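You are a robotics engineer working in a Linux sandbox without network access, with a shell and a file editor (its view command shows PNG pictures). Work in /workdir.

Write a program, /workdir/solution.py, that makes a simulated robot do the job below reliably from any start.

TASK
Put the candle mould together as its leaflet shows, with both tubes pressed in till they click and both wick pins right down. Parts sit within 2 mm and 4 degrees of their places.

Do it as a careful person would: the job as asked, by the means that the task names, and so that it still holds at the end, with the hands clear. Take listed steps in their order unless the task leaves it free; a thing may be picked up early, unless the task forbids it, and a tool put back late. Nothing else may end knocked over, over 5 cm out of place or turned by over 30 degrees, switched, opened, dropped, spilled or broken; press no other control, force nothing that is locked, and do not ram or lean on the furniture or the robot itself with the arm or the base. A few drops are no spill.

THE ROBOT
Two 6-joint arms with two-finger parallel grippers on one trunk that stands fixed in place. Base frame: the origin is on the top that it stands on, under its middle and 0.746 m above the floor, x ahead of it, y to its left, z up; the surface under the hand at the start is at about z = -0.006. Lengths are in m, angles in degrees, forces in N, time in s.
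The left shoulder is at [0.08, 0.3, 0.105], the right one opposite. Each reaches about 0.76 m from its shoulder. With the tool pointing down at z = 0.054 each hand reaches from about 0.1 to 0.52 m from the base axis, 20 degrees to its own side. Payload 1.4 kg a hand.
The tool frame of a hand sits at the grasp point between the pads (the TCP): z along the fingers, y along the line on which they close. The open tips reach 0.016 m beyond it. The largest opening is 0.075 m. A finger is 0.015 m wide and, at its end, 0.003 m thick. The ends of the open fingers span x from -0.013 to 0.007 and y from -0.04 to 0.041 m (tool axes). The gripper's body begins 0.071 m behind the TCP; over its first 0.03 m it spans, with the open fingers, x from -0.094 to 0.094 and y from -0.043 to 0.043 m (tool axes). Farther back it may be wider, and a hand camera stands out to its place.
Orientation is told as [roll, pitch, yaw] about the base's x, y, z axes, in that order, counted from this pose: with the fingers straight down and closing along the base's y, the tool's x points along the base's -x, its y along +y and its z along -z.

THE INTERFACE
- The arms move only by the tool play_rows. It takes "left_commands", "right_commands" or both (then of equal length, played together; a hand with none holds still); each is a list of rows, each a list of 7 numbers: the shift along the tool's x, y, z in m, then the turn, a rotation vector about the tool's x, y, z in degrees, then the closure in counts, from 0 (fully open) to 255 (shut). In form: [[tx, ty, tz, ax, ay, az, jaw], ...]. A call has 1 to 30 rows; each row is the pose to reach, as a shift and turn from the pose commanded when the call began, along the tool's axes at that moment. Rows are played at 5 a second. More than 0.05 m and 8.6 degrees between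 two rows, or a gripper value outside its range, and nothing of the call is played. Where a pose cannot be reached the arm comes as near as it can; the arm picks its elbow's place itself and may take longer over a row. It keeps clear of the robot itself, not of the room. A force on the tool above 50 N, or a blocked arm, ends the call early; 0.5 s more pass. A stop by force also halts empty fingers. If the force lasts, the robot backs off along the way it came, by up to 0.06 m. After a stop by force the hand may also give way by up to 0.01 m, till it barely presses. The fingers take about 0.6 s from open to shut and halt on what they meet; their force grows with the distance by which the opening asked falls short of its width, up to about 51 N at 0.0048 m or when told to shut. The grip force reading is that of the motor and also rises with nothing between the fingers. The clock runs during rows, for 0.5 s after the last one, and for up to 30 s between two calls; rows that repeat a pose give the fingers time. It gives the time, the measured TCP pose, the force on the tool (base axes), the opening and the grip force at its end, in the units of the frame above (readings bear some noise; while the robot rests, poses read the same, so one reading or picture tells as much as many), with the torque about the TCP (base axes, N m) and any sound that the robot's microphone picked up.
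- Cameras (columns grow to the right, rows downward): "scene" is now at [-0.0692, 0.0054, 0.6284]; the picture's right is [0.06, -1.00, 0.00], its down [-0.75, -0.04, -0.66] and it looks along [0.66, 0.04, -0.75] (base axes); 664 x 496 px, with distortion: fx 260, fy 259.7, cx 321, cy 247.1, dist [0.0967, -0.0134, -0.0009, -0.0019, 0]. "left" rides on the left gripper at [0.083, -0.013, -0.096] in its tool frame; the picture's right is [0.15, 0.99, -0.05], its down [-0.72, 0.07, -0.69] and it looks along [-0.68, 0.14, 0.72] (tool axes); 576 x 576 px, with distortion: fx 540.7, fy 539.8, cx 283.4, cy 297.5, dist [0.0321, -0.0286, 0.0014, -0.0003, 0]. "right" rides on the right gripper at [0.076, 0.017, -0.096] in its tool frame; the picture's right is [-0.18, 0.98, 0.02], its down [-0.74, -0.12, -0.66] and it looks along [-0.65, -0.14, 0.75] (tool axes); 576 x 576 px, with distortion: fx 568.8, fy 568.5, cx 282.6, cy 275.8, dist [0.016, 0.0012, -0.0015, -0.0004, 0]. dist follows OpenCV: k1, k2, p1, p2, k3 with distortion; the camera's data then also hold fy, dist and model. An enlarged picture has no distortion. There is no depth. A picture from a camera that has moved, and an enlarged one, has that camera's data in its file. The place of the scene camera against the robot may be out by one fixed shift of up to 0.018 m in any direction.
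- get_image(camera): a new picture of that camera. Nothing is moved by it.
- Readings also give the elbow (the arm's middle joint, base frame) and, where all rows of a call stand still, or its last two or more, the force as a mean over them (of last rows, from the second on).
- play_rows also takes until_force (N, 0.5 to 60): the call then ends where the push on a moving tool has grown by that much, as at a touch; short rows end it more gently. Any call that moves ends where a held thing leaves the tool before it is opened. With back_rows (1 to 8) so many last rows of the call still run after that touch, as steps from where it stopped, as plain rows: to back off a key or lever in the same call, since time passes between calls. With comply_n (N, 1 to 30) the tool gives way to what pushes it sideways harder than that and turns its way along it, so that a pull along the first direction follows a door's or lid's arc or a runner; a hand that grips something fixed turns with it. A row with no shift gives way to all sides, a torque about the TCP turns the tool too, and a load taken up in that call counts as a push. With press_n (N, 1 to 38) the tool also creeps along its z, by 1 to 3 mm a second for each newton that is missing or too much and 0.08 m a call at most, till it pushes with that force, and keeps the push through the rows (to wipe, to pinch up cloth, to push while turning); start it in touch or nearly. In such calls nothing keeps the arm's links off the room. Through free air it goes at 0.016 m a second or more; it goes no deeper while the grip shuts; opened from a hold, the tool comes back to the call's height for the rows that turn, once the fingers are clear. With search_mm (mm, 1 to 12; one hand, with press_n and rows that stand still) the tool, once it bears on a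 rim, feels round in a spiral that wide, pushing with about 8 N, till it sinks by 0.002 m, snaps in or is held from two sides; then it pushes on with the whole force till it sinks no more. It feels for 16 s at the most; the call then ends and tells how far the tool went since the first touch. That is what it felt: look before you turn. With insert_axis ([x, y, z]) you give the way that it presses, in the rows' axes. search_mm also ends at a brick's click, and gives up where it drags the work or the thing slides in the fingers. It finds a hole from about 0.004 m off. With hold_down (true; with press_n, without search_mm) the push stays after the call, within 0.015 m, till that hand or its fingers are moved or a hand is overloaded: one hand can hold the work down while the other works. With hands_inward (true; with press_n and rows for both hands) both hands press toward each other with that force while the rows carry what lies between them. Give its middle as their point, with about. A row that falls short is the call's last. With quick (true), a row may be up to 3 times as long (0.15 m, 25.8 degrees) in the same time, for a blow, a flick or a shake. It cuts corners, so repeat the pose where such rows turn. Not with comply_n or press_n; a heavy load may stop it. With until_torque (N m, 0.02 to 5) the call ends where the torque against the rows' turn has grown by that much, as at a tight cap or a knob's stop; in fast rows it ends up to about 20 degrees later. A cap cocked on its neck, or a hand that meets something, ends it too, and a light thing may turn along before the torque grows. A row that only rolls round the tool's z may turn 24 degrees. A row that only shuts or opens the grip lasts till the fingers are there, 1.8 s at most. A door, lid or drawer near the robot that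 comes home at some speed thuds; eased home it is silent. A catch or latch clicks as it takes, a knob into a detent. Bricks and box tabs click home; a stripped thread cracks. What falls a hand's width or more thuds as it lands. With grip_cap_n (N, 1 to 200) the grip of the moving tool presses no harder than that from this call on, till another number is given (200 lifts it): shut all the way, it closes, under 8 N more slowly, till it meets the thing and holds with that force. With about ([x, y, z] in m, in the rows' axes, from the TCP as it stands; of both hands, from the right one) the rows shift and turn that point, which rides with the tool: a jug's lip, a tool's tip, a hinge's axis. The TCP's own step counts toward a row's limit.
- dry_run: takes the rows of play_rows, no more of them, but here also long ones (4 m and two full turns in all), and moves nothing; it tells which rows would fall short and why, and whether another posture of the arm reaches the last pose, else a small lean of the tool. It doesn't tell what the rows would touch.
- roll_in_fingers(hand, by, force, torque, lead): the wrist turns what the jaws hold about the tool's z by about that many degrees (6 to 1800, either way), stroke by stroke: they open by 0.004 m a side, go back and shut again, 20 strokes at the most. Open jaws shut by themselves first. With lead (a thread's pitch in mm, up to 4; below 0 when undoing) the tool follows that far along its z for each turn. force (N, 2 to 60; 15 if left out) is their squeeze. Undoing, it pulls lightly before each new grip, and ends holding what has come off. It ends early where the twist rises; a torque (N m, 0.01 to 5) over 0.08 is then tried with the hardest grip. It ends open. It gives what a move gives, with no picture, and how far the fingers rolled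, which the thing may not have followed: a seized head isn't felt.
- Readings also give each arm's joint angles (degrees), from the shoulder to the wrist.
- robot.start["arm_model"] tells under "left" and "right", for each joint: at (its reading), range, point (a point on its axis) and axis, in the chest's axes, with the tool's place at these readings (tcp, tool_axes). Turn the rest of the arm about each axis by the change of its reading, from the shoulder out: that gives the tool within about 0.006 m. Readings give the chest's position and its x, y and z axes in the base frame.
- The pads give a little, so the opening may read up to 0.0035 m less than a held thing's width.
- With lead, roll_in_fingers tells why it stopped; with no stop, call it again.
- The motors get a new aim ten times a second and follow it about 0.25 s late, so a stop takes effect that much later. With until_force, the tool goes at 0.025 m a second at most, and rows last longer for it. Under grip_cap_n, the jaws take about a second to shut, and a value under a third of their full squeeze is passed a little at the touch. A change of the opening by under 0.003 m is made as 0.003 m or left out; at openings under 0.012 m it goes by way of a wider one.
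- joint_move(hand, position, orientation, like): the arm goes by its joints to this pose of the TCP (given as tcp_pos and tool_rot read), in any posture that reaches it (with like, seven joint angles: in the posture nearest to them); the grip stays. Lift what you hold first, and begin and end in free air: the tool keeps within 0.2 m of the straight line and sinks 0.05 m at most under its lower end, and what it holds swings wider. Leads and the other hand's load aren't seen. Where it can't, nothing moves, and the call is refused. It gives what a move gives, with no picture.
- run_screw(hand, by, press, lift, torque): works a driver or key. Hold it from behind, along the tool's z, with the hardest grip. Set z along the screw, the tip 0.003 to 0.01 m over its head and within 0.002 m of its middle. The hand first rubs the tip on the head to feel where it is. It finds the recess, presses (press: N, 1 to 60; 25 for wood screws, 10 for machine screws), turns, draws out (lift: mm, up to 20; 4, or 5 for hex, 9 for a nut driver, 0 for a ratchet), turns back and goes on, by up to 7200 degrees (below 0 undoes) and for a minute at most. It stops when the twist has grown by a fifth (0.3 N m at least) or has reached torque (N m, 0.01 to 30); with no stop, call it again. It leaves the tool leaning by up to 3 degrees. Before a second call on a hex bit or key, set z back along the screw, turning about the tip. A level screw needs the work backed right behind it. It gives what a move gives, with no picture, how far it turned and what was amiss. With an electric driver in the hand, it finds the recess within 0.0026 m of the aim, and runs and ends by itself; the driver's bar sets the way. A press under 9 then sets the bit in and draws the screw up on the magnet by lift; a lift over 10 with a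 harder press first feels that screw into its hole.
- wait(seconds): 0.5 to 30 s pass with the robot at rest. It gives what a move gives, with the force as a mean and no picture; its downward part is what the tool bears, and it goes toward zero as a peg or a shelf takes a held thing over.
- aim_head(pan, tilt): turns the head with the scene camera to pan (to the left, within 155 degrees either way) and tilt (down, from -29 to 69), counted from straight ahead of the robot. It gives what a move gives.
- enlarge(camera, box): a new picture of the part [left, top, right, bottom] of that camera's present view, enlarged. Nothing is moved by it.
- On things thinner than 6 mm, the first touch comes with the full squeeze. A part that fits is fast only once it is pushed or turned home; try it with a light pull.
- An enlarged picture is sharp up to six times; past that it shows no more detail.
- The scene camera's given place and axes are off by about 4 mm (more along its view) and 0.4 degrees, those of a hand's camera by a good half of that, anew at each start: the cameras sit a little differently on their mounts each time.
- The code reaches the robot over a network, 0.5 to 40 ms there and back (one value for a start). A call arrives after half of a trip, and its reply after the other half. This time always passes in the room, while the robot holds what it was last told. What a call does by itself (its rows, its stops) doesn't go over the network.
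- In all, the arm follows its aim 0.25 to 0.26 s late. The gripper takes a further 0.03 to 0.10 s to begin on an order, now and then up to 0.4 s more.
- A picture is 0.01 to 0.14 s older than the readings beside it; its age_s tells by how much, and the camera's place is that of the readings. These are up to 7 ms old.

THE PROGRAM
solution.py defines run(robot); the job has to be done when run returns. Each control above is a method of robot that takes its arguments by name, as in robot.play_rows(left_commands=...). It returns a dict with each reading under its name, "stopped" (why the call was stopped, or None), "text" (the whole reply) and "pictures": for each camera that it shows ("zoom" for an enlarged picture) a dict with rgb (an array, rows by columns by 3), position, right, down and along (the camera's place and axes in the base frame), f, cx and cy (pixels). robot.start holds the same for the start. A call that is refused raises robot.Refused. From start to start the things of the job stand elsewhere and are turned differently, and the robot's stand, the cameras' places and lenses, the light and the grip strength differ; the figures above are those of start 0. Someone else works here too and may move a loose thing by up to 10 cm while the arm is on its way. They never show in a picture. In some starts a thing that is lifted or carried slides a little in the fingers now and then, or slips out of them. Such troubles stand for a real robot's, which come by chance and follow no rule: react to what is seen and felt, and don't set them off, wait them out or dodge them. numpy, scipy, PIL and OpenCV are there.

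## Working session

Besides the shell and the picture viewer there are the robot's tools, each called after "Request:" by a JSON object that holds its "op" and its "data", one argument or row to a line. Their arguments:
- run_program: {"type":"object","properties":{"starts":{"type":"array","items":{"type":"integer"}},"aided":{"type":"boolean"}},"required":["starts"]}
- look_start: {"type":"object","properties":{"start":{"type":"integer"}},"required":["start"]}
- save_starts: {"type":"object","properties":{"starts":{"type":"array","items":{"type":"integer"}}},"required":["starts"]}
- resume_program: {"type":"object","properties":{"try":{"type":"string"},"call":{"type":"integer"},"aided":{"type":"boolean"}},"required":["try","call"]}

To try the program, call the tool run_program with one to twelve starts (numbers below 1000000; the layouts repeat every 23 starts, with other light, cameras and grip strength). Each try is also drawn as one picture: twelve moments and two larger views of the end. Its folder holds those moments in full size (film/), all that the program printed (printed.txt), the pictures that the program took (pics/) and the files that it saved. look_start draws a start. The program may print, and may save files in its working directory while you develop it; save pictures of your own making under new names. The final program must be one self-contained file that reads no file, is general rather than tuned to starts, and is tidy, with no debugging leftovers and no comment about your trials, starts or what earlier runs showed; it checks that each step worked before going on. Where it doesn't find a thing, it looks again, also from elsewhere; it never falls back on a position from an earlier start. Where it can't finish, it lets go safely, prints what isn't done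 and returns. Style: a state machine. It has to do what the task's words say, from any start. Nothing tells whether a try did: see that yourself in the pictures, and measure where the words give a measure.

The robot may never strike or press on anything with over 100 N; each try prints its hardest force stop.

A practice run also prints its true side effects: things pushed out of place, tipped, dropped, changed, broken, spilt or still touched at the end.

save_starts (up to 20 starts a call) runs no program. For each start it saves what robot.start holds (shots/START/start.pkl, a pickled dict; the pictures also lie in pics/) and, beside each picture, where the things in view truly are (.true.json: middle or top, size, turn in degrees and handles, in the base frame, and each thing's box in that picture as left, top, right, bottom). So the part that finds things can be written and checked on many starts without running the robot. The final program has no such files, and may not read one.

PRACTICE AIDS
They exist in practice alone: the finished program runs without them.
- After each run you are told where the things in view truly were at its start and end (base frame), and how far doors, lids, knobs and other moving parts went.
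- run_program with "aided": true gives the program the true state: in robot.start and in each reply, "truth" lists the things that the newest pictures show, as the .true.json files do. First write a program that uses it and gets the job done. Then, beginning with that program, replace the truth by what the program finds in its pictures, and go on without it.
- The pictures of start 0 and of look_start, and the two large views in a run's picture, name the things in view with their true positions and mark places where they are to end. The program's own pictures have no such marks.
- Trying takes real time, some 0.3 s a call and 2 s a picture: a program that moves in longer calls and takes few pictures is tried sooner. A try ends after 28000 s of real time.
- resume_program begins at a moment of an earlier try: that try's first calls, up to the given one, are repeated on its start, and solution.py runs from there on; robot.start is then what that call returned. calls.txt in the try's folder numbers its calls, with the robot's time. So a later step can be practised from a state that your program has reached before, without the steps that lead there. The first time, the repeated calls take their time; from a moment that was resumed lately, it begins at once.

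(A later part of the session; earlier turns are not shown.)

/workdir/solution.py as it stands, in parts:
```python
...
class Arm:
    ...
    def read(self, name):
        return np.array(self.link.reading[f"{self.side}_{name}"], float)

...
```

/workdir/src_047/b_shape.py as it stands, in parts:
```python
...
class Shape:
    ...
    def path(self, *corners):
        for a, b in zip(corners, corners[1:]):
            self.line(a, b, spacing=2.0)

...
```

View /workdir/runs/047_start349/film.png

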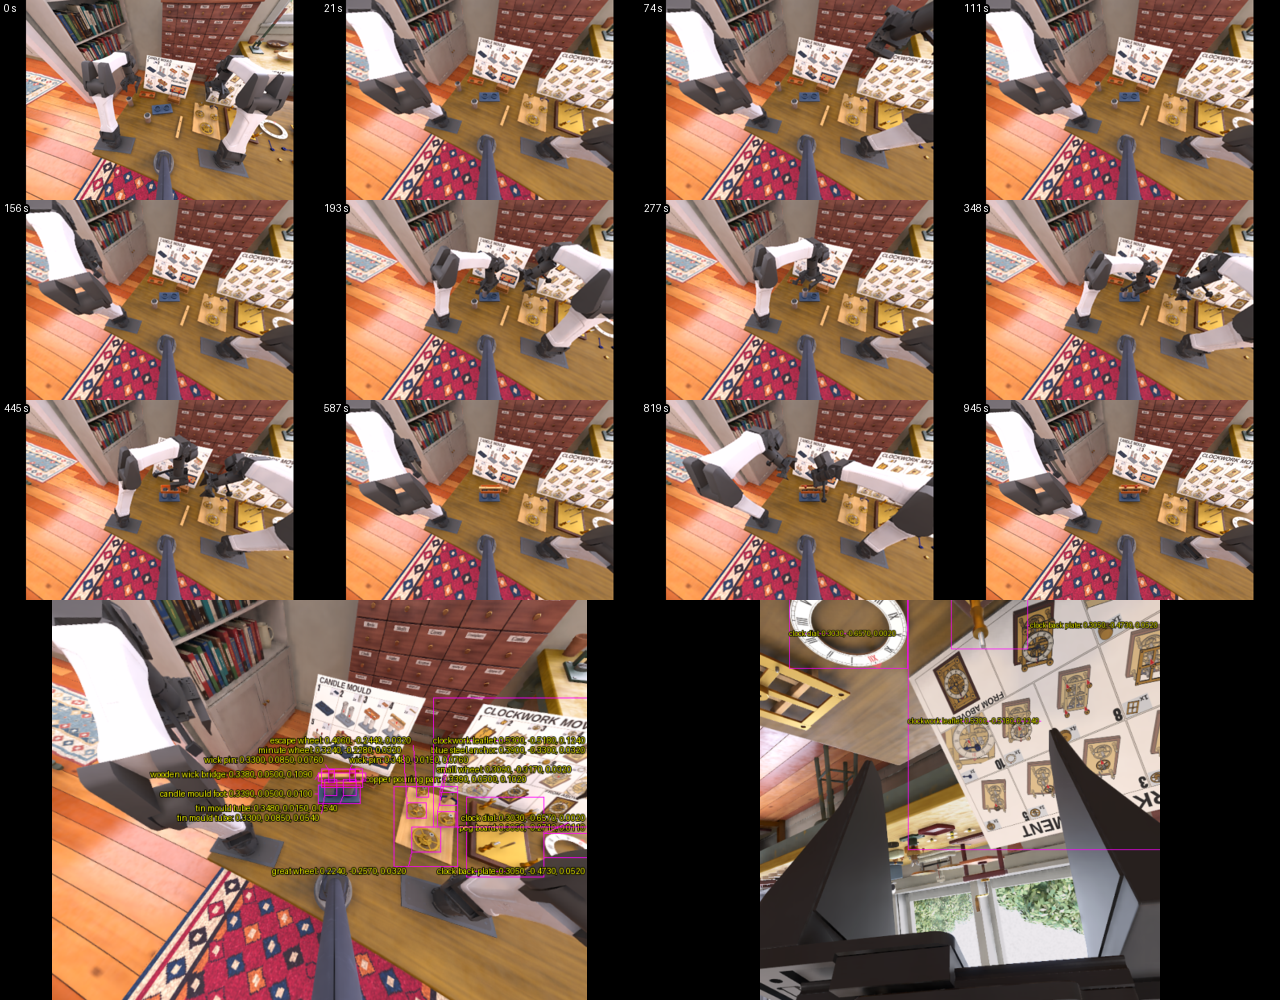

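Request:
{"op": "run_program", "data": {
  "starts": [360,361,362,363,364,365,366,367,368,369,370]
}}

```text
start 360: the program ran to its end; ended at 813 s after 448 calls; force stops 0; side effects: none; picture: runs/048_start360/film.png
truly, at the start (base frame, m): candle mould foot middle [0.298, 0.062, 0.005], turned -94.0 degrees; copper pouring pan middle [0.405, 0.219, 0.003], turned -75.0 degrees; wooden wick bridge middle [0.16, -0.068, 0.001], turned -17.0 degrees; wick pin middle [0.423, 0.074, 0.054], turned -120.0 degrees; wick pin middle [0.402, 0.036, 0.054], turned -120.0 degrees; tin mould tube middle [0.194, 0.082, 0.03], turned -110.0 degrees; tin mould tube middle [0.316, 0.291, 0.03], turned -116.0 degrees; blue steel anchor middle [0.425, -0.299, 0.032], turned -90.0 degrees; small wheel middle [0.335, -0.301, 0.032], turned -90.0 degrees; escape wheel middle [0.426, -0.203, 0.032], turned -90.0 degrees; minute wheel middle [0.335, -0.201, 0.032], turned -90.0 degrees; peg board middle [0.322, -0.251, 0.008], turned -90.0 degrees; great wheel middle [0.232, -0.25, 0.032], turned -90.0 degrees; clock back plate middle [0.301, -0.464, 0.054], turned -80.0 degrees; clockwork leaflet middle [0.585, -0.456, 0.115], turned -90.0 degrees; candle mould leaflet middle [0.576, 0.121, 0.115], turned -90.0 degrees
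truly, at the end (base frame, m): candle mould foot middle [0.298, 0.062, 0.005], turned -94.0 degrees; copper pouring pan middle [0.298, 0.062, 0.085], turned 86.0 degrees; wooden wick bridge middle [0.298, 0.062, 0.092], turned -94.0 degrees; wick pin middle [0.3, 0.094, 0.063], turned 162.0 degrees; wick pin middle [0.296, 0.03, 0.063], turned -79.0 degrees; tin mould tube middle [0.296, 0.03, 0.044], turned -113.0 degrees; tin mould tube middle [0.301, 0.094, 0.044], turned -150.0 degrees; clock back plate middle [0.301, -0.464, 0.054], turned -80.0 degrees; small wheel middle [0.335, -0.301, 0.032], turned -90.0 degrees; great wheel middle [0.232, -0.25, 0.032], turned -90.0 degrees; blue steel anchor middle [0.425, -0.299, 0.032], turned -90.0 degrees; peg board middle [0.322, -0.251, 0.008], turned -90.0 degrees; minute wheel middle [0.335, -0.201, 0.032], turned -90.0 degrees; clock dial middle [0.409, -0.662, -0.002], turned -127.0 degrees; escape wheel middle [0.426, -0.203, 0.032], turned -90.0 degrees; clockwork leaflet middle [0.585, -0.456, 0.115], turned -90.0 degrees
Setback in grasp: the left hand doesn't see the pan
The candle mould is put together.

start 361: the program ran to its end; ended at 784 s after 446 calls; force stops 0; side effects: none; picture: runs/048_start361/film.png
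truly, at the start (base frame, m): candle mould foot middle [0.283, 0.099, 0.009], turned -73.0 degrees; copper pouring pan middle [0.467, 0.265, 0.007], turned -110.0 degrees; wooden wick bridge middle [0.282, -0.041, 0.005], turned -36.0 degrees; wick pin middle [0.441, 0.069, 0.062], turned -108.0 degrees; wick pin middle [0.425, 0.024, 0.062], turned -113.0 degrees; tin mould tube middle [0.267, 0.244, 0.037], turned -139.0 degrees; tin mould tube middle [0.217, 0.35, 0.037], turned -73.0 degrees; blue steel anchor middle [0.392, -0.274, 0.031], turned -95.0 degrees; small wheel middle [0.311, -0.269, 0.031], turned -95.0 degrees; escape wheel middle [0.4, -0.189, 0.031], turned -95.0 degrees; minute wheel middle [0.319, -0.181, 0.031], turned -95.0 degrees; peg board middle [0.304, -0.224, 0.011], turned -95.0 degrees; clockwork leaflet middle [0.549, -0.451, 0.122], turned -95.0 degrees; great wheel middle [0.224, -0.217, 0.031], turned -95.0 degrees; clock back plate middle [0.24, -0.417, 0.052], turned -92.0 degrees; wick pin block middle [0.434, 0.045, 0.016], turned -23.0 degrees
truly, at the end (base frame, m): candle mould foot middle [0.283, 0.099, 0.009], turned -73.0 degrees; copper pouring pan middle [0.284, 0.1, 0.095], turned 106.0 degrees; wooden wick bridge middle [0.284, 0.1, 0.102], turned -74.0 degrees; wick pin middle [0.293, 0.067, 0.071], turned -169.0 degrees; wick pin middle [0.274, 0.132, 0.071], turned -174.0 degrees; tin mould tube middle [0.293, 0.067, 0.051], turned -166.0 degrees; tin mould tube middle [0.274, 0.132, 0.051], turned -70.0 degrees; clock back plate middle [0.24, -0.417, 0.052], turned -92.0 degrees; small wheel middle [0.311, -0.269, 0.031], turned -95.0 degrees; clock dial middle [0.301, -0.632, 0.002], turned -87.0 degrees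; blue steel anchor middle [0.392, -0.274, 0.031], turned -95.0 degrees; great wheel middle [0.224, -0.217, 0.031], turned -95.0 degrees; peg board middle [0.304, -0.224, 0.011], turned -95.0 degrees; clockwork leaflet middle [0.549, -0.451, 0.122], turned -95.0 degrees; minute wheel middle [0.319, -0.181, 0.031], turned -95.0 degrees; escape wheel middle [0.4, -0.189, 0.031], turned -95.0 degrees
The candle mould is put together.

start 362: the program ran to its end; ended at 804 s after 472 calls; force stops 0; side effects: none; picture: runs/048_start362/film.png
truly, at the start (base frame, m): candle mould foot middle [0.303, 0.093, 0.006], turned -116.0 degrees; copper pouring pan middle [0.391, 0.237, 0.004], turned -57.0 degrees; wooden wick bridge middle [0.154, 0.113, 0.002], turned 18.0 degrees; wick pin middle [0.412, 0.051, 0.056], turned -91.0 degrees; wick pin middle [0.413, 0.008, 0.056], turned -91.0 degrees; tin mould tube middle [0.262, 0.214, 0.032], turned -71.0 degrees; tin mould tube middle [0.254, 0.343, 0.032], turned -143.0 degrees; blue steel anchor middle [0.405, -0.273, 0.03], turned -93.0 degrees; small wheel middle [0.32, -0.271, 0.031], turned -93.0 degrees; escape wheel middle [0.41, -0.183, 0.031], turned -93.0 degrees; peg board middle [0.31, -0.223, 0.009], turned -93.0 degrees; minute wheel middle [0.325, -0.177, 0.031], turned -93.0 degrees; great wheel middle [0.226, -0.219, 0.031], turned -93.0 degrees; clockwork leaflet middle [0.564, -0.441, 0.12], turned -93.0 degrees; clock back plate middle [0.286, -0.447, 0.058], turned -83.0 degrees; candle mould leaflet middle [0.572, 0.11, 0.12], turned -93.0 degrees
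truly, at the end (base frame, m): candle mould foot middle [0.303, 0.093, 0.006], turned -116.0 degrees; copper pouring pan middle [0.304, 0.094, 0.087], turned 63.0 degrees; wooden wick bridge middle [0.304, 0.094, 0.094], turned 63.0 degrees; wick pin middle [0.317, 0.122, 0.065], turned -87.0 degrees; wick pin middle [0.289, 0.065, 0.065], turned -44.0 degrees; tin mould tube middle [0.289, 0.065, 0.045], turned -125.0 degrees; tin mould tube middle [0.317, 0.122, 0.045], turned -172.0 degrees; clock back plate middle [0.286, -0.447, 0.058], turned -83.0 degrees; small wheel middle [0.32, -0.271, 0.031], turned -93.0 degrees; great wheel middle [0.226, -0.219, 0.031], turned -93.0 degrees; blue steel anchor middle [0.405, -0.273, 0.03], turned -93.0 degrees; clock dial middle [0.372, -0.637, 0.0], turned -84.0 degrees; peg board middle [0.31, -0.223, 0.009], turned -93.0 degrees; clockwork leaflet middle [0.564, -0.441, 0.12], turned -93.0 degrees; minute wheel middle [0.325, -0.177, 0.031], turned -93.0 degrees; escape wheel middle [0.41, -0.183, 0.031], turned -93.0 degrees
Setback in grasp: the left hand doesn't see the tube
The candle mould is put together.

start 363: the program ran to its end; ended at 761 s after 421 calls; force stops 0; side effects: none; picture: runs/048_start363/film.png
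truly, at the start (base frame, m): candle mould foot middle [0.294, 0.144, 0.007], turned -92.0 degrees; copper pouring pan middle [0.426, 0.204, 0.005], turned -112.0 degrees; wooden wick bridge middle [0.274, -0.039, 0.003], turned 6.0 degrees; wick pin middle [0.417, 0.073, 0.057], turned -103.0 degrees; wick pin middle [0.406, 0.027, 0.057], turned -103.0 degrees; tin mould tube middle [0.299, 0.261, 0.033], turned -81.0 degrees; tin mould tube middle [0.222, 0.284, 0.033], turned -90.0 degrees; small wheel middle [0.38, -0.27, 0.032], turned -88.0 degrees; blue steel anchor middle [0.466, -0.265, 0.033], turned -88.0 degrees; peg board middle [0.366, -0.223, 0.01], turned -88.0 degrees; minute wheel middle [0.377, -0.176, 0.032], turned -88.0 degrees; escape wheel middle [0.463, -0.174, 0.032], turned -88.0 degrees; great wheel middle [0.281, -0.226, 0.032], turned -88.0 degrees; clock back plate middle [0.309, -0.435, 0.053], turned -98.0 degrees; candle mould leaflet middle [0.611, 0.163, 0.131], turned -86.0 degrees; wick pin block middle [0.41, 0.051, 0.014], turned -13.0 degrees
truly, at the end (base frame, m): candle mould foot middle [0.294, 0.144, 0.007], turned -92.0 degrees; copper pouring pan middle [0.293, 0.145, 0.089], turned 87.0 degrees; wooden wick bridge middle [0.294, 0.144, 0.096], turned -93.0 degrees; wick pin middle [0.295, 0.177, 0.066], turned -165.0 degrees; wick pin middle [0.292, 0.112, 0.066], turned -179.0 degrees; tin mould tube middle [0.295, 0.177, 0.047], turned -93.0 degrees; tin mould tube middle [0.293, 0.112, 0.047], turned -157.0 degrees; clock back plate middle [0.309, -0.435, 0.053], turned -98.0 degrees; small wheel middle [0.38, -0.27, 0.032], turned -88.0 degrees; great wheel middle [0.281, -0.226, 0.032], turned -88.0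 degrees; clock dial middle [0.439, -0.619, 0.0], turned -67.0 degrees; blue steel anchor middle [0.466, -0.265, 0.033], turned -88.0 degrees; peg board middle [0.366, -0.223, 0.01], turned -88.0 degrees; minute wheel middle [0.377, -0.176, 0.032], turned -88.0 degrees; escape wheel middle [0.463, -0.174, 0.032], turned -88.0 degrees; clockwork leaflet middle [0.637, -0.418, 0.131], turned -88.0 degrees
The candle mould is put together.

start 364: the program ran to its end; ended at 843 s after 494 calls; force stops 0; side effects: none; picture: runs/048_start364/film.png
truly, at the start (base frame, m): candle mould foot middle [0.282, 0.058, 0.012], turned -103.0 degrees; copper pouring pan middle [0.438, 0.268, 0.01], turned -70.0 degrees; wooden wick bridge middle [0.231, -0.093, 0.008], turned 7.0 degrees; wick pin middle [0.436, 0.096, 0.066], turned -84.0 degrees; wick pin middle [0.441, 0.046, 0.066], turned -84.0 degrees; tin mould tube middle [0.353, 0.214, 0.04], turned -73.0 degrees; tin mould tube middle [0.272, 0.231, 0.04], turned -108.0 degrees; blue steel anchor middle [0.397, -0.295, 0.039], turned -96.0 degrees; small wheel middle [0.309, -0.288, 0.037], turned -96.0 degrees; escape wheel middle [0.408, -0.203, 0.037], turned -96.0 degrees; minute wheel middle [0.32, -0.191, 0.037], turned -96.0 degrees; peg board middle [0.302, -0.238, 0.015], turned -96.0 degrees; great wheel middle [0.215, -0.229, 0.037], turned -96.0 degrees; clockwork leaflet middle [0.542, -0.47, 0.137], turned -96.0 degrees; clock back plate middle [0.255, -0.454, 0.058], turned -89.0 degrees; wick pin block middle [0.436, 0.071, 0.019], turned 6.0 degrees
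truly, at the end (base frame, m): candle mould foot middle [0.282, 0.058, 0.012], turned -103.0 degrees; copper pouring pan middle [0.282, 0.058, 0.099], turned -104.0 degrees; wooden wick bridge middle [0.282, 0.058, 0.106], turned -104.0 degrees; wick pin middle [0.274, 0.024, 0.075], turned -144.0 degrees; wick pin middle [0.29, 0.091, 0.075], turned -86.0 degrees; tin mould tube middle [0.29, 0.091, 0.054], turned -102.0 degrees; tin mould tube middle [0.274, 0.024, 0.054], turned -153.0 degrees; clock back plate middle [0.255, -0.454, 0.058], turned -89.0 degrees; small wheel middle [0.309, -0.288, 0.037], turned -96.0 degrees; blue steel anchor middle [0.397, -0.295, 0.039], turned -96.0 degrees; clockwork leaflet middle [0.542, -0.47, 0.137], turned -96.0 degrees; great wheel middle [0.215, -0.229, 0.037], turned -96.0 degrees; clock dial middle [0.34, -0.659, 0.005], turned -99.0 degrees; peg board middle [0.302, -0.238, 0.015], turned -96.0 degrees; minute wheel middle [0.32, -0.191, 0.037], turned -96.0 degrees; escape wheel middle [0.408, -0.203, 0.037], turned -96.0 degrees
Setback in grasp: the left hand doesn't see the tube
Setback in lift: the left arm was stopped: stopped in row 7 (left hand): the held thing left the tool; the commanded pose is now the measured one
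The candle mould is put together.

start 365: the program ran to its end; ended at 756 s after 432 calls; force stops 0; side effects: none; picture: runs/048_start365/film.png
truly, at the start (base frame, m): candle mould foot middle [0.345, 0.043, 0.01], turned -97.0 degrees; copper pouring pan middle [0.437, 0.207, 0.008], turned -116.0 degrees; wooden wick bridge middle [0.177, -0.035, 0.006], turned 33.0 degrees; wick pin middle [0.47, 0.111, 0.059], turned -107.0 degrees; wick pin middle [0.456, 0.066, 0.059], turned -107.0 degrees; tin mould tube middle [0.341, 0.197, 0.036], turned -82.0 degrees; tin mould tube middle [0.271, 0.167, 0.036], turned -87.0 degrees; blue steel anchor middle [0.424, -0.299, 0.034], turned -95.0 degrees; small wheel middle [0.335, -0.293, 0.036], turned -95.0 degrees; escape wheel middle [0.433, -0.206, 0.036], turned -95.0 degrees; minute wheel middle [0.344, -0.196, 0.036], turned -95.0 degrees; peg board middle [0.327, -0.244, 0.014], turned -95.0 degrees; great wheel middle [0.239, -0.236, 0.036], turned -95.0 degrees; clock back plate middle [0.276, -0.448, 0.054], turned -86.0 degrees; wick pin block middle [0.465, 0.09, 0.017], turned -17.0 degrees; clockwork leaflet middle [0.572, -0.471, 0.138], turned -95.0 degrees
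truly, at the end (base frame, m): candle mould foot middle [0.345, 0.043, 0.01], turned -97.0 degrees; copper pouring pan middle [0.345, 0.043, 0.09], turned 83.0 degrees; wooden wick bridge middle [0.346, 0.043, 0.097], turned 83.0 degrees; wick pin middle [0.349, 0.074, 0.068], turned -174.0 degrees; wick pin middle [0.342, 0.012, 0.068], turned -53.0 degrees; tin mould tube middle [0.342, 0.012, 0.049], turned -104.0 degrees; tin mould tube middle [0.349, 0.075, 0.049], turned -30.0 degrees; clock back plate middle [0.276, -0.448, 0.054], turned -86.0 degrees; small wheel middle [0.335, -0.293, 0.036], turned -95.0 degrees; great wheel middle [0.239, -0.236, 0.036], turned -95.0 degrees; clock dial middle [0.313, -0.635, 0.003], turned -104.0 degrees; blue steel anchor middle [0.424, -0.299, 0.034], turned -95.0 degrees; peg board middle [0.327, -0.244, 0.014], turned -95.0 degrees; minute wheel middle [0.344, -0.196, 0.036], turned -95.0 degrees; clockwork leaflet middle [0.572, -0.471, 0.138], turned -95.0 degrees; escape wheel middle [0.433, -0.206, 0.036], turned -95.0 degrees
The candle mould is put together.

start 366: the program ran to its end; ended at 763 s after 406 calls; force stops 0; side effects: none; picture: runs/048_start366/film.png
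truly, at the start (base frame, m): candle mould foot middle [0.228, 0.093, 0.007], turned -81.0 degrees; copper pouring pan middle [0.382, 0.227, 0.005], turned -57.0 degrees; wooden wick bridge middle [0.309, -0.074, 0.003], turned 9.0 degrees; wick pin middle [0.381, 0.103, 0.06], turned -122.0 degrees; wick pin middle [0.355, 0.061, 0.06], turned -122.0 degrees; tin mould tube middle [0.205, 0.28, 0.034], turned -115.0 degrees; tin mould tube middle [0.364, 0.373, 0.034], turned -61.0 degrees; small wheel middle [0.358, -0.246, 0.031], turned -84.0 degrees; blue steel anchor middle [0.442, -0.235, 0.031], turned -84.0 degrees; clock back plate middle [0.383, -0.41, 0.052], turned -79.0 degrees; peg board middle [0.342, -0.201, 0.009], turned -84.0 degrees; escape wheel middle [0.434, -0.146, 0.031], turned -84.0 degrees; minute wheel middle [0.349, -0.153, 0.031], turned -84.0 degrees; great wheel middle [0.258, -0.21, 0.031], turned -84.0 degrees; candle mould leaflet middle [0.56, 0.147, 0.123], turned -86.0 degrees; wick pin block middle [0.366, 0.083, 0.014], turned -32.0 degrees
truly, at the end (base frame, m): candle mould foot middle [0.228, 0.093, 0.007], turned -81.0 degrees; copper pouring pan middle [0.229, 0.093, 0.093], turned -81.0 degrees; wooden wick bridge middle [0.229, 0.093, 0.1], turned -81.0 degrees; wick pin middle [0.234, 0.06, 0.069], turned 175.0 degrees; wick pin middle [0.223, 0.127, 0.069], turned 172.0 degrees; tin mould tube middle [0.223, 0.126, 0.048], turned -90.0 degrees; tin mould tube middle [0.234, 0.059, 0.048], turned -110.0 degrees; clock back plate middle [0.383, -0.41, 0.052], turned -79.0 degrees; small wheel middle [0.358, -0.246, 0.031], turned -84.0 degrees; clock dial middle [0.445, -0.569, -0.001], turned -50.0 degrees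; great wheel middle [0.258, -0.21, 0.031], turned -84.0 degrees; blue steel anchor middle [0.442, -0.235, 0.031], turned -84.0 degrees; peg board middle [0.342, -0.201, 0.009], turned -84.0 degrees; minute wheel middle [0.349, -0.153, 0.031], turned -84.0 degrees; clockwork leaflet middle [0.625, -0.377, 0.123], turned -84.0 degrees; clock front plate middle [0.423, -0.735, 0.015], turned -84.0 degrees
The candle mould is put together.

start 367: the program ran to its end; ended at 750 s after 440 calls; force stops 0; side effects: none; picture: runs/048_start367/film.png
truly, at the start (base frame, m): candle mould foot middle [0.348, 0.078, 0.007], turned -84.0 degrees; copper pouring pan middle [0.415, 0.263, 0.005], turned -81.0 degrees; wooden wick bridge middle [0.326, -0.102, 0.003], turned 13.0 degrees; wick pin middle [0.484, 0.048, 0.061], turned -87.0 degrees; wick pin middle [0.487, -0.003, 0.061], turned -87.0 degrees; tin mould tube middle [0.278, 0.225, 0.035], turned -63.0 degrees; tin mould tube middle [0.34, 0.309, 0.035], turned -67.0 degrees; small wheel middle [0.37, -0.293, 0.031], turned -91.0 degrees; blue steel anchor middle [0.457, -0.292, 0.029], turned -91.0 degrees; minute wheel middle [0.371, -0.198, 0.031], turned -91.0 degrees; peg board middle [0.358, -0.245, 0.009], turned -91.0 degrees; escape wheel middle [0.458, -0.201, 0.031], turned -91.0 degrees; great wheel middle [0.272, -0.244, 0.031], turned -91.0 degrees; clock back plate middle [0.35, -0.45, 0.052], turned -91.0 degrees; clockwork leaflet middle [0.619, -0.453, 0.128], turned -91.0 degrees; candle mould leaflet middle [0.631, 0.117, 0.128], turned -90.0 degrees
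truly, at the end (base frame, m): candle mould foot middle [0.348, 0.078, 0.007], turned -84.0 degrees; copper pouring pan middle [0.348, 0.078, 0.095], turned -84.0 degrees; wooden wick bridge middle [0.348, 0.078, 0.102], turned -84.0 degrees; wick pin middle [0.344, 0.112, 0.07], turned -140.0 degrees; wick pin middle [0.351, 0.043, 0.07], turned -24.0 degrees; tin mould tube middle [0.351, 0.044, 0.049], turned -83.0 degrees; tin mould tube middle [0.344, 0.112, 0.049], turned -91.0 degrees; clock back plate middle [0.35, -0.45, 0.052], turned -91.0 degrees; small wheel middle [0.37, -0.293, 0.031], turned -91.0 degrees; great wheel middle [0.272, -0.244, 0.031], turned -91.0 degrees; peg board middle [0.358, -0.245, 0.009], turned -91.0 degrees; blue steel anchor middle [0.457, -0.292, 0.029], turned -91.0 degrees; clock dial middle [0.417, -0.64, -0.001], turned -125.0 degrees; minute wheel middle [0.371, -0.198, 0.031], turned -91.0 degrees; escape wheel middle [0.458, -0.201, 0.031], turned -91.0 degrees; clockwork leaflet middle [0.619, -0.453, 0.128], turned -91.0 degrees
The candle mould is put together.

start 368: the program ran to its end; ended at 745 s after 413 calls; force stops 0; side effects: none; picture: runs/048_start368/film.png
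truly, at the start (base frame, m): candle mould foot middle [0.3, 0.073, 0.007], turned -85.0 degrees; copper pouring pan middle [0.413, 0.263, 0.005], turned -92.0 degrees; wooden wick bridge middle [0.364, -0.043, 0.003], turned 6.0 degrees; wick pin middle [0.387, 0.099, 0.056], turned -62.0 degrees; wick pin middle [0.409, 0.062, 0.056], turned -62.0 degrees; tin mould tube middle [0.295, 0.278, 0.032], turned -72.0 degrees; tin mould tube middle [0.196, 0.169, 0.032], turned -89.0 degrees; small wheel middle [0.397, -0.266, 0.034], turned -83.0 degrees; blue steel anchor middle [0.488, -0.253, 0.031], turned -83.0 degrees; peg board middle [0.378, -0.217, 0.01], turned -83.0 degrees; minute wheel middle [0.385, -0.166, 0.034], turned -83.0 degrees; great wheel middle [0.287, -0.228, 0.034], turned -83.0 degrees; clock back plate middle [0.384, -0.431, 0.058], turned -83.0 degrees; escape wheel middle [0.477, -0.157, 0.034], turned -83.0 degrees; candle mould leaflet middle [0.575, 0.206, 0.117], turned -79.0 degrees; wick pin block middle [0.399, 0.081, 0.013], turned 28.0 degrees
truly, at the end (base frame, m): candle mould foot middle [0.3, 0.073, 0.007], turned -85.0 degrees; copper pouring pan middle [0.3, 0.072, 0.088], turned -85.0 degrees; wooden wick bridge middle [0.3, 0.073, 0.094], turned -85.0 degrees; wick pin middle [0.303, 0.041, 0.065], turned -116.0 degrees; wick pin middle [0.297, 0.104, 0.065], turned -127.0 degrees; tin mould tube middle [0.303, 0.041, 0.046], turned -111.0 degrees; tin mould tube middle [0.297, 0.105, 0.046], turned -25.0 degrees; clock back plate middle [0.384, -0.431, 0.058], turned -83.0 degrees; great wheel middle [0.287, -0.228, 0.034], turned -83.0 degrees; small wheel middle [0.397, -0.266, 0.034], turned -83.0 degrees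; peg board middle [0.378, -0.217, 0.01], turned -83.0 degrees; clock dial middle [0.48, -0.603, 0.0], turned -70.0 degrees; minute wheel middle [0.385, -0.166, 0.034], turned -83.0 degrees; blue steel anchor middle [0.488, -0.253, 0.031], turned -83.0 degrees
The candle mould is put together.

start 369: the program ran to its end; ended at 797 s after 459 calls; force stops 0; side effects: none; picture: runs/048_start369/film.png
truly, at the start (base frame, m): candle mould foot middle [0.269, 0.12, 0.01], turned -115.0 degrees; copper pouring pan middle [0.418, 0.293, 0.008], turned -85.0 degrees; wooden wick bridge middle [0.295, -0.034, 0.006], turned -6.0 degrees; wick pin middle [0.403, 0.124, 0.066], turned -49.0 degrees; wick pin middle [0.438, 0.084, 0.066], turned -49.0 degrees; tin mould tube middle [0.329, 0.242, 0.039], turned -89.0 degrees; tin mould tube middle [0.331, 0.348, 0.039], turned -78.0 degrees; small wheel middle [0.399, -0.24, 0.035], turned -83.0 degrees; blue steel anchor middle [0.489, -0.227, 0.033], turned -83.0 degrees; clock back plate middle [0.4, -0.396, 0.051], turned -83.0 degrees; peg board middle [0.38, -0.192, 0.012], turned -83.0 degrees; great wheel middle [0.29, -0.203, 0.035], turned -83.0 degrees; minute wheel middle [0.386, -0.141, 0.035], turned -83.0 degrees; escape wheel middle [0.477, -0.132, 0.035], turned -83.0 degrees; wick pin block middle [0.421, 0.106, 0.017], turned 41.0 degrees; clockwork leaflet middle [0.666, -0.364, 0.132], turned -83.0 degrees
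truly, at the end (base frame, m): candle mould foot middle [0.269, 0.12, 0.01], turned -115.0 degrees; copper pouring pan middle [0.268, 0.121, 0.101], turned -115.0 degrees; wooden wick bridge middle [0.269, 0.12, 0.109], turned -115.0 degrees; wick pin middle [0.253, 0.088, 0.076], turned -119.0 degrees; wick pin middle [0.284, 0.154, 0.076], turned -39.0 degrees; tin mould tube middle [0.254, 0.087, 0.054], turned -143.0 degrees; tin mould tube middle [0.284, 0.153, 0.054], turned -104.0 degrees; clock back plate middle [0.4, -0.396, 0.051], turned -83.0 degrees; small wheel middle [0.399, -0.24, 0.035], turned -83.0 degrees; great wheel middle [0.29, -0.203, 0.035], turned -83.0 degrees; clock dial middle [0.477, -0.568, 0.001], turned -113.0 degrees; peg board middle [0.38, -0.192, 0.012], turned -83.0 degrees; blue steel anchor middle [0.489, -0.227, 0.033], turned -83.0 degrees; minute wheel middle [0.386, -0.141, 0.035], turned -83.0 degrees; clock front plate middle [0.47, -0.725, 0.017], turned -83.0 degrees; plate rest middle [0.47, -0.725, 0.003], turned -83.0 degrees
The candle mould is put together.

start 370: the program ran to its end; ended at 818 s after 472 calls; force stops 0; side effects: none; picture: runs/048_start370/film.png
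truly, at the start (base frame, m): candle mould foot middle [0.233, 0.084, 0.01], turned -103.0 degrees; copper pouring pan middle [0.431, 0.231, 0.008], turned -101.0 degrees; wooden wick bridge middle [0.298, -0.082, 0.006], turned -31.0 degrees; wick pin middle [0.377, 0.113, 0.065], turned -104.0 degrees; wick pin middle [0.367, 0.065, 0.065], turned -104.0 degrees; tin mould tube middle [0.246, 0.249, 0.039], turned -94.0 degrees; tin mould tube middle [0.294, 0.328, 0.039], turned -125.0 degrees; blue steel anchor middle [0.388, -0.289, 0.034], turned -95.0 degrees; escape wheel middle [0.396, -0.194, 0.036], turned -95.0 degrees; small wheel middle [0.298, -0.283, 0.036], turned -95.0 degrees; minute wheel middle [0.306, -0.184, 0.036], turned -95.0 degrees; peg board middle [0.289, -0.233, 0.012], turned -95.0 degrees; clockwork leaflet middle [0.535, -0.459, 0.133], turned -95.0 degrees; clock back plate middle [0.281, -0.437, 0.056], turned -93.0 degrees; wick pin block middle [0.373, 0.088, 0.017], turned -14.0 degrees; great wheel middle [0.2, -0.225, 0.036], turned -95.0 degrees
truly, at the end (base frame, m): candle mould foot middle [0.233, 0.085, 0.01], turned -103.0 degrees; copper pouring pan middle [0.233, 0.085, 0.099], turned 77.0 degrees; wooden wick bridge middle [0.233, 0.085, 0.106], turned -103.0 degrees; wick pin middle [0.24, 0.119, 0.074], turned -101.0 degrees; wick pin middle [0.225, 0.051, 0.074], turned -73.0 degrees; tin mould tube middle [0.225, 0.05, 0.053], turned -150.0 degrees; tin mould tube middle [0.24, 0.119, 0.053], turned -166.0 degrees; clock back plate middle [0.281, -0.437, 0.056], turned -93.0 degrees; small wheel middle [0.298, -0.283, 0.036], turned -95.0 degrees; blue steel anchor middle [0.388, -0.289, 0.034], turned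 -95.0 degrees; clock dial middle [0.315, -0.624, 0.002], turned -48.0 degrees; clockwork leaflet middle [0.535, -0.459, 0.133], turned -95.0 degrees; great wheel middle [0.2, -0.225, 0.036], turned -95.0 degrees; peg board middle [0.289, -0.233, 0.012], turned -95.0 degrees; minute wheel middle [0.306, -0.184, 0.036], turned -95.0 degrees; escape wheel middle [0.396, -0.194, 0.036], turned -95.0 degrees
The candle mould is put together.
```

View /workdir/runs/048_start364/film.png

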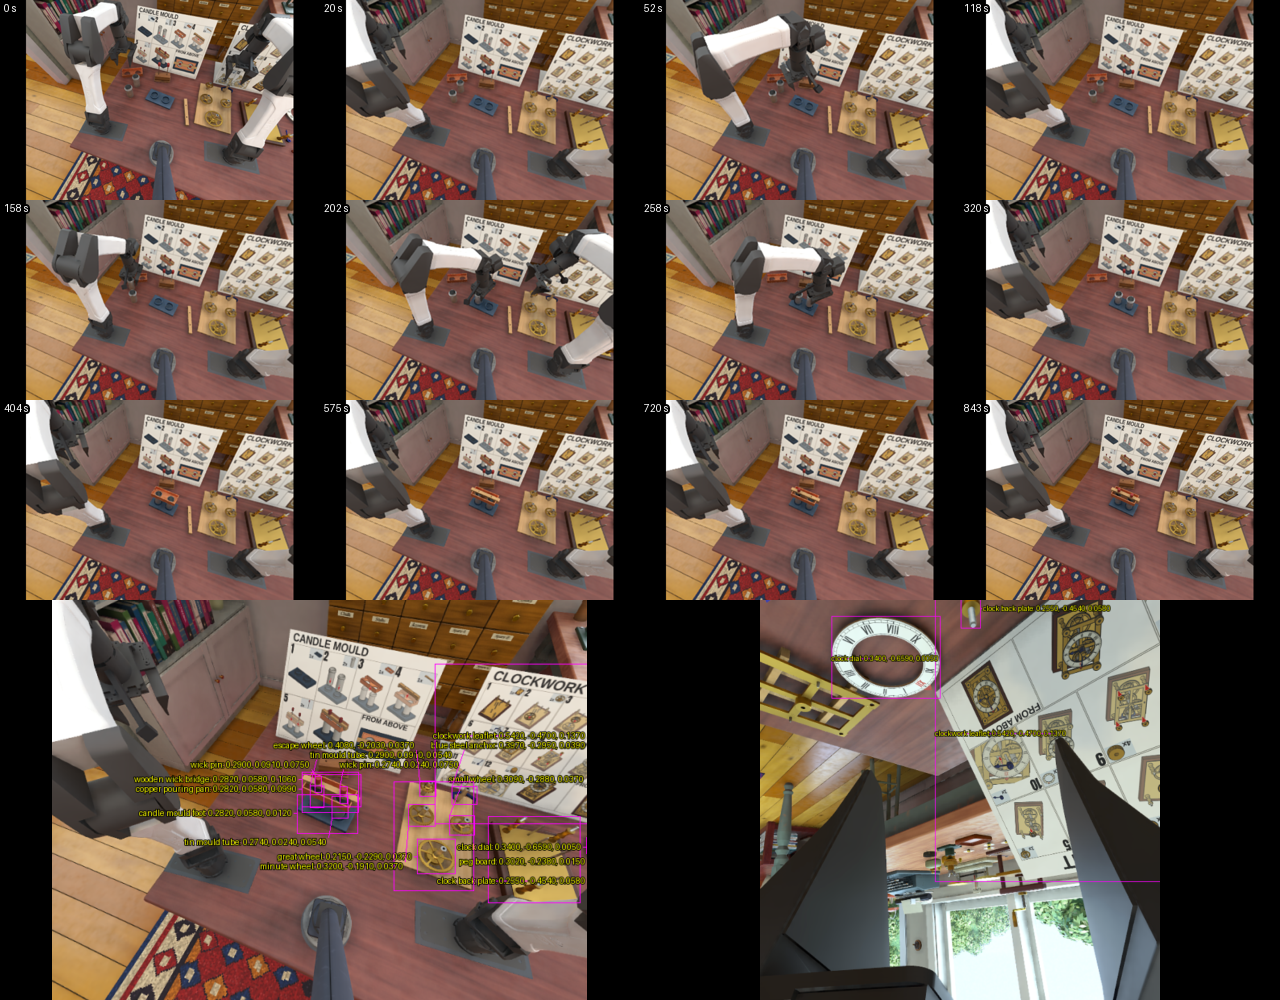

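```bash
cd /workdir; ls runs/048_start364/pics | grep png | tr '\n' ' ' | cut -c1-3000; echo; ls runs/048_start364/film; ls runs/047_start359/pics | grep -c png; ls runs/047_start359/pics | grep png | tr '\n' ' ' | cut -c1-1500; cmp solution.py runs/048_start364/solution.py && echo same
```

```text
000_left.png 000_right.png 000_scene.png 005_scene.png 006_zoom.png 007_zoom.png 008_zoom.png 010_zoom.png 011_zoom.png 012_zoom.png 013_zoom.png 014_zoom.png 015_zoom.png 016_zoom.png 017_zoom.png 022_left.png 025_left.png 029_left.png 032_left.png 038_right.png 041_right.png 044_right.png 046_right.png 050_zoom.png 051_zoom.png 052_zoom.png 053_zoom.png 054_zoom.png 055_zoom.png 056_zoom.png 057_zoom.png 058_zoom.png 059_zoom.png 060_zoom.png 061_zoom.png 062_zoom.png 063_zoom.png 064_zoom.png 065_zoom.png 069_left.png 078_zoom.png 079_zoom.png 080_zoom.png 081_zoom.png 082_zoom.png 083_zoom.png 084_zoom.png 085_zoom.png 086_zoom.png 090_left.png 092_left.png 095_left.png 097_left.png 099_left.png 102_left.png 103_zoom.png 109_zoom.png 110_zoom.png 111_zoom.png 116_zoom.png 117_zoom.png 118_zoom.png 123_zoom.png 124_zoom.png 125_zoom.png 127_zoom.png 128_zoom.png 129_zoom.png 141_zoom.png 142_zoom.png 143_zoom.png 148_zoom.png 149_zoom.png 150_zoom.png 151_zoom.png 152_zoom.png 153_zoom.png 154_zoom.png 157_left.png 160_left.png 162_left.png 165_left.png 166_zoom.png 171_zoom.png 172_zoom.png 173_zoom.png 179_zoom.png 180_zoom.png 181_zoom.png 183_zoom.png 184_zoom.png 185_zoom.png 187_zoom.png 188_zoom.png 189_zoom.png 204_zoom.png 205_zoom.png 206_zoom.png 212_zoom.png 213_zoom.png 214_zoom.png 215_zoom.png 216_zoom.png 217_zoom.png 220_left.png 222_left.png 225_left.png 228_left.png 229_zoom.png 235_zoom.png 236_zoom.png 237_zoom.png 242_zoom.png 243_zoom.png 244_zoom.png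 246_zoom.png 247_zoom.png 248_zoom.png 254_zoom.png 255_zoom.png 256_zoom.png 262_zoom.png 263_zoom.png 264_zoom.png 265_zoom.png 266_zoom.png 270_left.png 272_left.png 275_left.png 284_zoom.png 285_zoom.png 286_zoom.png 287_zoom.png 288_zoom.png 289_zoom.png 294_left.png 296_left.png 298_left.png 300_left.png 303_left.png 304_zoom.png 310_zoom.png 311_zoom.png 312_zoom.png 317_zoom.png 318_zoom.png 319_zoom.png 324_zoom.png 325_zoom.png 326_zoom.png 328_zoom.png 329_zoom.png 330_zoom.png 332_zoom.png 333_zoom.png 334_zoom.png 336_zoom.png 337_zoom.png 338_zoom.png 344_zoom.png 345_zoom.png 346_zoom.png 351_zoom.png 352_zoom.png 353_zoom.png 354_zoom.png 358_left.png 360_left.png 362_left.png 364_left.png 366_left.png 368_left.png 370_left.png 373_left.png 374_zoom.png 379_zoom.png 380_zoom.png 381_zoom.png 386_zoom.png 387_zoom.png 388_zoom.png 393_zoom.png 394_zoom.png 395_zoom.png 399_zoom.png 400_zoom.png 401_zoom.png 403_zoom.png 404_zoom.png 405_zoom.png 409_zoom.png 410_zoom.png 411_zoom.png 417_zoom.png 418_zoom.png 419_zoom.png 424_zoom.png 425_zoom.png 426_zoom.png 431_zoom.png 432_zoom.png 433_zoom.png 436_zoom.png 437_zoom.png 438_zoom.png 443_zoom.png 444_zoom.png 445_zoom.png 449_zoom.png 450_zoom.png 451_zoom.png 455_zoom.png 456_zoom.png 457_zoom.png 461_left.png 463_left.png 465_left.png 467_left.png 470_left.png 471_zoom.png 475_zoom.png 476_zoom.png 477_zoom.png 483_zoom.png 484_zoom.png 485_zoom.png 487_zoom.png 488_zoom.png 489_zoom.png 493_zoom.png 494

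00_0s.png
01_20s.png
02_52s.png
03_118s.png
04_158s.png
05_202s.png
06_258s.png
07_320s.png
08_404s.png
09_575s.png
10_720s.png
11_843s.png
504
000_left.png 000_right.png 000_scene.png 005_scene.png 006_zoom.png 007_zoom.png 009_zoom.png 010_zoom.png 011_zoom.png 012_zoom.png 013_zoom.png 014_zoom.png 015_zoom.png 016_zoom.png 018_zoom.png 019_zoom.png 020_zoom.png 024_left.png 027_left.png 030_left.png 034_left.png 040_right.png 043_right.png 046_right.png 049_right.png 052_zoom.png 053_zoom.png 054_zoom.png 055_zoom.png 056_zoom.png 057_zoom.png 058_zoom.png 059_zoom.png 060_zoom.png 061_zoom.png 062_zoom.png 063_zoom.png 064_zoom.png 065_zoom.png 066_zoom.png 067_zoom.png 071_left.png 073_left.png 076_left.png 079_left.png 080_zoom.png 086_zoom.png 087_zoom.png 088_zoom.png 094_zoom.png 095_zoom.png 096_zoom.png 1001_zoom.png 1002_zoom.png 1003_zoom.png 1008_zoom.png 1009_zoom.png 100_zoom.png 1010_zoom.png 1012_zoom.png 1013_zoom.png 1014_zoom.png 1018_zoom.png 1019_zoom.png 101_zoom.png 1020_zoom.png 1025_zoom.png 1026_zoom.png 1027_zoom.png 102_zoom.png 1032_zoom.png 1033_zoom.png 1034_zoom.png 1040_zoom.png 1041_zoom.png 1042_zoom.png 1048_zoom.png 1049_zoom.png 104_zoom.png 1050_zoom.png 1054_zoom.png 1055_zoom.png 1056_zoom.png 105_zoom.png 1060_zoom.png 1061_zoom.png 1062_zoom.png 1066_zoom.png 1067_zoom.png 106_zoom.png 119_zoom.png 120_zoom.png 121_zoom.png 126_zoom.png 127_zoom.png 128_zoom.png 129_zoom.png 130_zoom.png 131_zoom.png 132_zoom.png 136_left.png 144_zoom.png 145_zoom.png 146_zoom.png 147_zoom.png 148_zoom.png 149_zoom.png 150_zoom.png 151_zoom.png 155_left.png 157_left.png 159_left.png 162_l
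same
```

```bash
cd /workdir; mkdir -p v; cat > /tmp/m.py <<'E'
import glob,os,sys
from PIL import Image,ImageDraw
def sheet(files,out,w=260,cols=6):
    rows=(len(files)+cols-1)//cols
    S=Image.new('RGB',(cols*w,rows*w))
    for i,f in enumerate(files):
        im=Image.open(f).convert('RGB'); im.thumbnail((w,w))
        ImageDraw.Draw(im).text((3,3),f.split('/')[1][-3:]+' '+os.path.basename(f),fill=(255,255,0))
        S.paste(im,((i%cols)*w,(i//cols)*w))
    S.save(out,quality=88)
d='runs/048_start364/pics/'
sheet([d+n+'.png' for n in '275_left 284_zoom 285_zoom 286_zoom 287_zoom 294_left 303_left 493_zoom'.split()],'v/s364.jpg',w=330,cols=4)
d='runs/047_start359/pics/'
L=sorted(glob.glob(d+'*_left.png'),key=lambda f:int(os.path.basename(f).split('_')[0]))
n=[int(os.path.basename(f).split('_')[0]) for f in L]
last=[f for i,f in enumerate(L) if n[i]>60 and (i==len(L)-1 or n[i+1]-n[i]>8)]
print([os.path.basename(f) for f in last])
sheet(last,'v/s359.jpg',w=240,cols=6)
E
python3 /tmp/m.py
```

```text
['079_left.png', '136_left.png', '162_left.png', '203_left.png', '247_left.png', '283_left.png', '340_left.png', '366_left.png', '394_left.png', '454_left.png', '927_left.png', '996_left.png']
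```

View /workdir/v/s364.jpg

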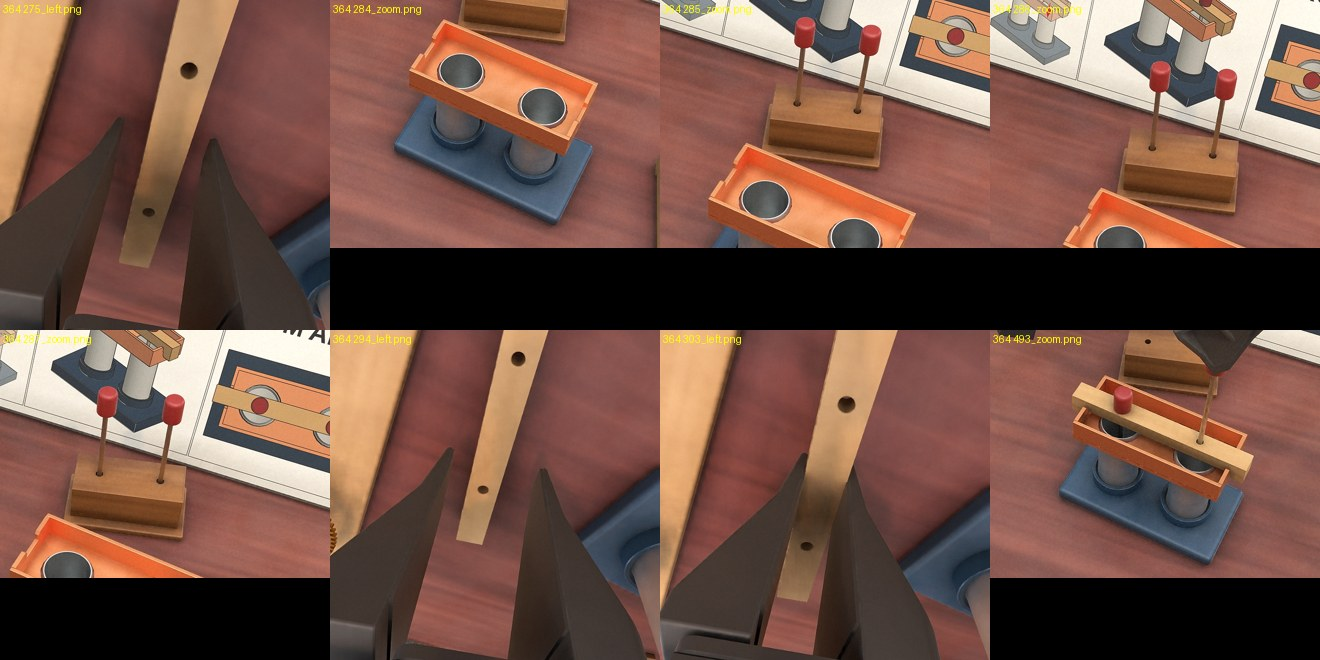

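View /workdir/v/s359.jpg

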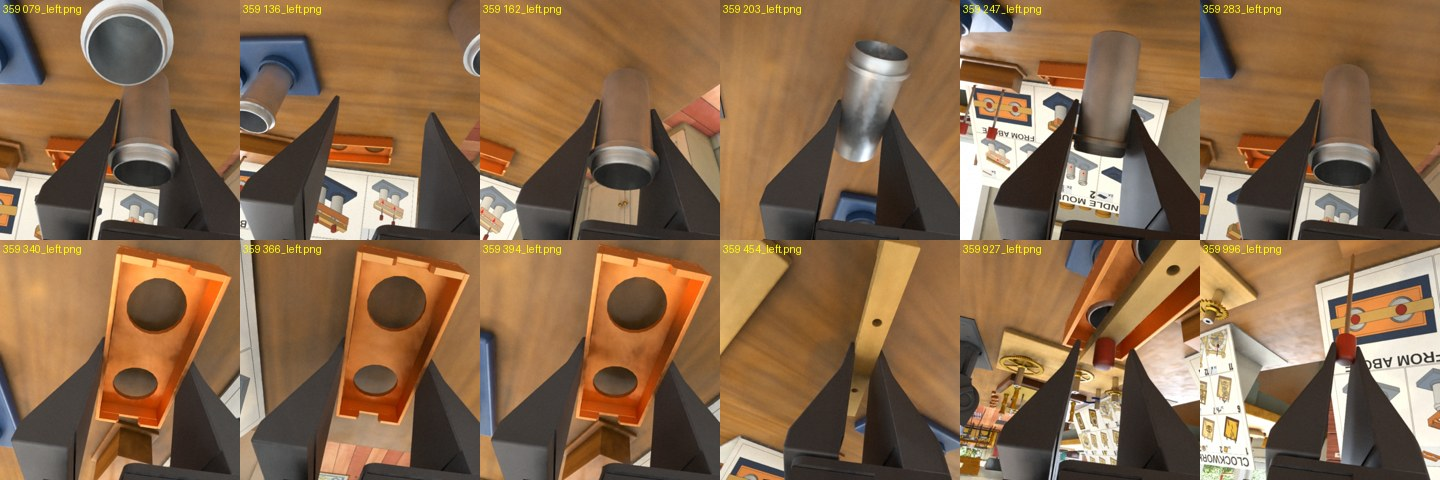

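```bash
cd /workdir; md5sum solution.py; python3 -c "import ast;ast.parse(open('solution.py').read());print('parses')"; grep -n -E "^(import|from) " solution.py; grep -n -i -E "open\(|pickle|imwrite|\.save\(|truth|trace|debug|TODO|earlier run|trial|start [0-9]" solution.py; grep -n "print(" solution.py; sed -n 1,25p solution.py; tail -40 solution.py
```

```text
eafde0d691dda1fcd69d87517970650c  solution.py
parses
8:import collections
9:import contextlib
10:import copy
11:import functools
12:import itertools
14:import cv2
15:import numpy as np
16:from scipy.spatial import ConvexHull
17:from scipy.spatial.transform import Rotation
1767:                print(f"Setback in {state.__name__}: {setback}")
2247:            print(f"Not done: {len(places)} of {len(LEAFLET[kind])} {kind} seats still to fill.")
2249:            print(f"The {self.arm.side} hand found no safe way to put the {self.part.kind} down.")
2251:            print("The candle mould is put together.")
"""Puts the candle mould together: two tubes, the pan, the bridge and two wick pins.

The parts are found by fitting models of their edges to the cameras' pictures. The arms are
calibrated against those parts, and each part is steered into its seat by sight: the head, the
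working hand and the free hand all watch it. The state machine is the class Job, at the end.
"""

import collections
import contextlib
import copy
import functools
import itertools

import cv2
import numpy as np
from scipy.spatial import ConvexHull
from scipy.spatial.transform import Rotation

X, Y, Z = np.eye(3)
FINGERS_DOWN = np.diag([-1.0, 1.0, -1.0])
LOOKING_AHEAD = np.column_stack([Y, Z, X])      # of a hand's camera, which hangs upside down


# --------------------------------------------------------------------------
# Poses: 4 x 4 matrices, in millimetres; angles in degrees
            elif not self.engaged:
                part.T = shifted(part.T, Z * (MOUTH[part.kind] * part.size - 5 - rise))
        if not arm.held:
            self.let_go()
        elif self.engaged:
            return self.release
        else:
            arm.glide(shifted(arm.tool(), Z * 20))
            self.sight_held()
        return self.survey

    def give_up(self):
        """Leaves the hands empty and clear of the work, but drops nothing from a height."""
        def aloft(height):
            held = self.arm.held and self.gripping()
            return held and not self.engaged and self.part.height() > height

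        for _ in range(3):
            with contextlib.suppress(Setback):
                if self.arm and aloft(3):
                    self.divert()
                    self.set_down()
        with contextlib.suppress(Setback):
            if self.arm and not aloft(40):
                self.let_go()
        with contextlib.suppress(Setback):
            self.park()
        return self.finish

    def finish(self):
        for kind, places in self.undone():
            print(f"Not done: {len(places)} of {len(LEAFLET[kind])} {kind} seats still to fill.")
        if self.arm and self.arm.held:
            print(f"The {self.arm.side} hand found no safe way to put the {self.part.kind} down.")
        if not self.undone():
            print("The candle mould is put together.")


def run(robot):
    Job(robot).run()
```

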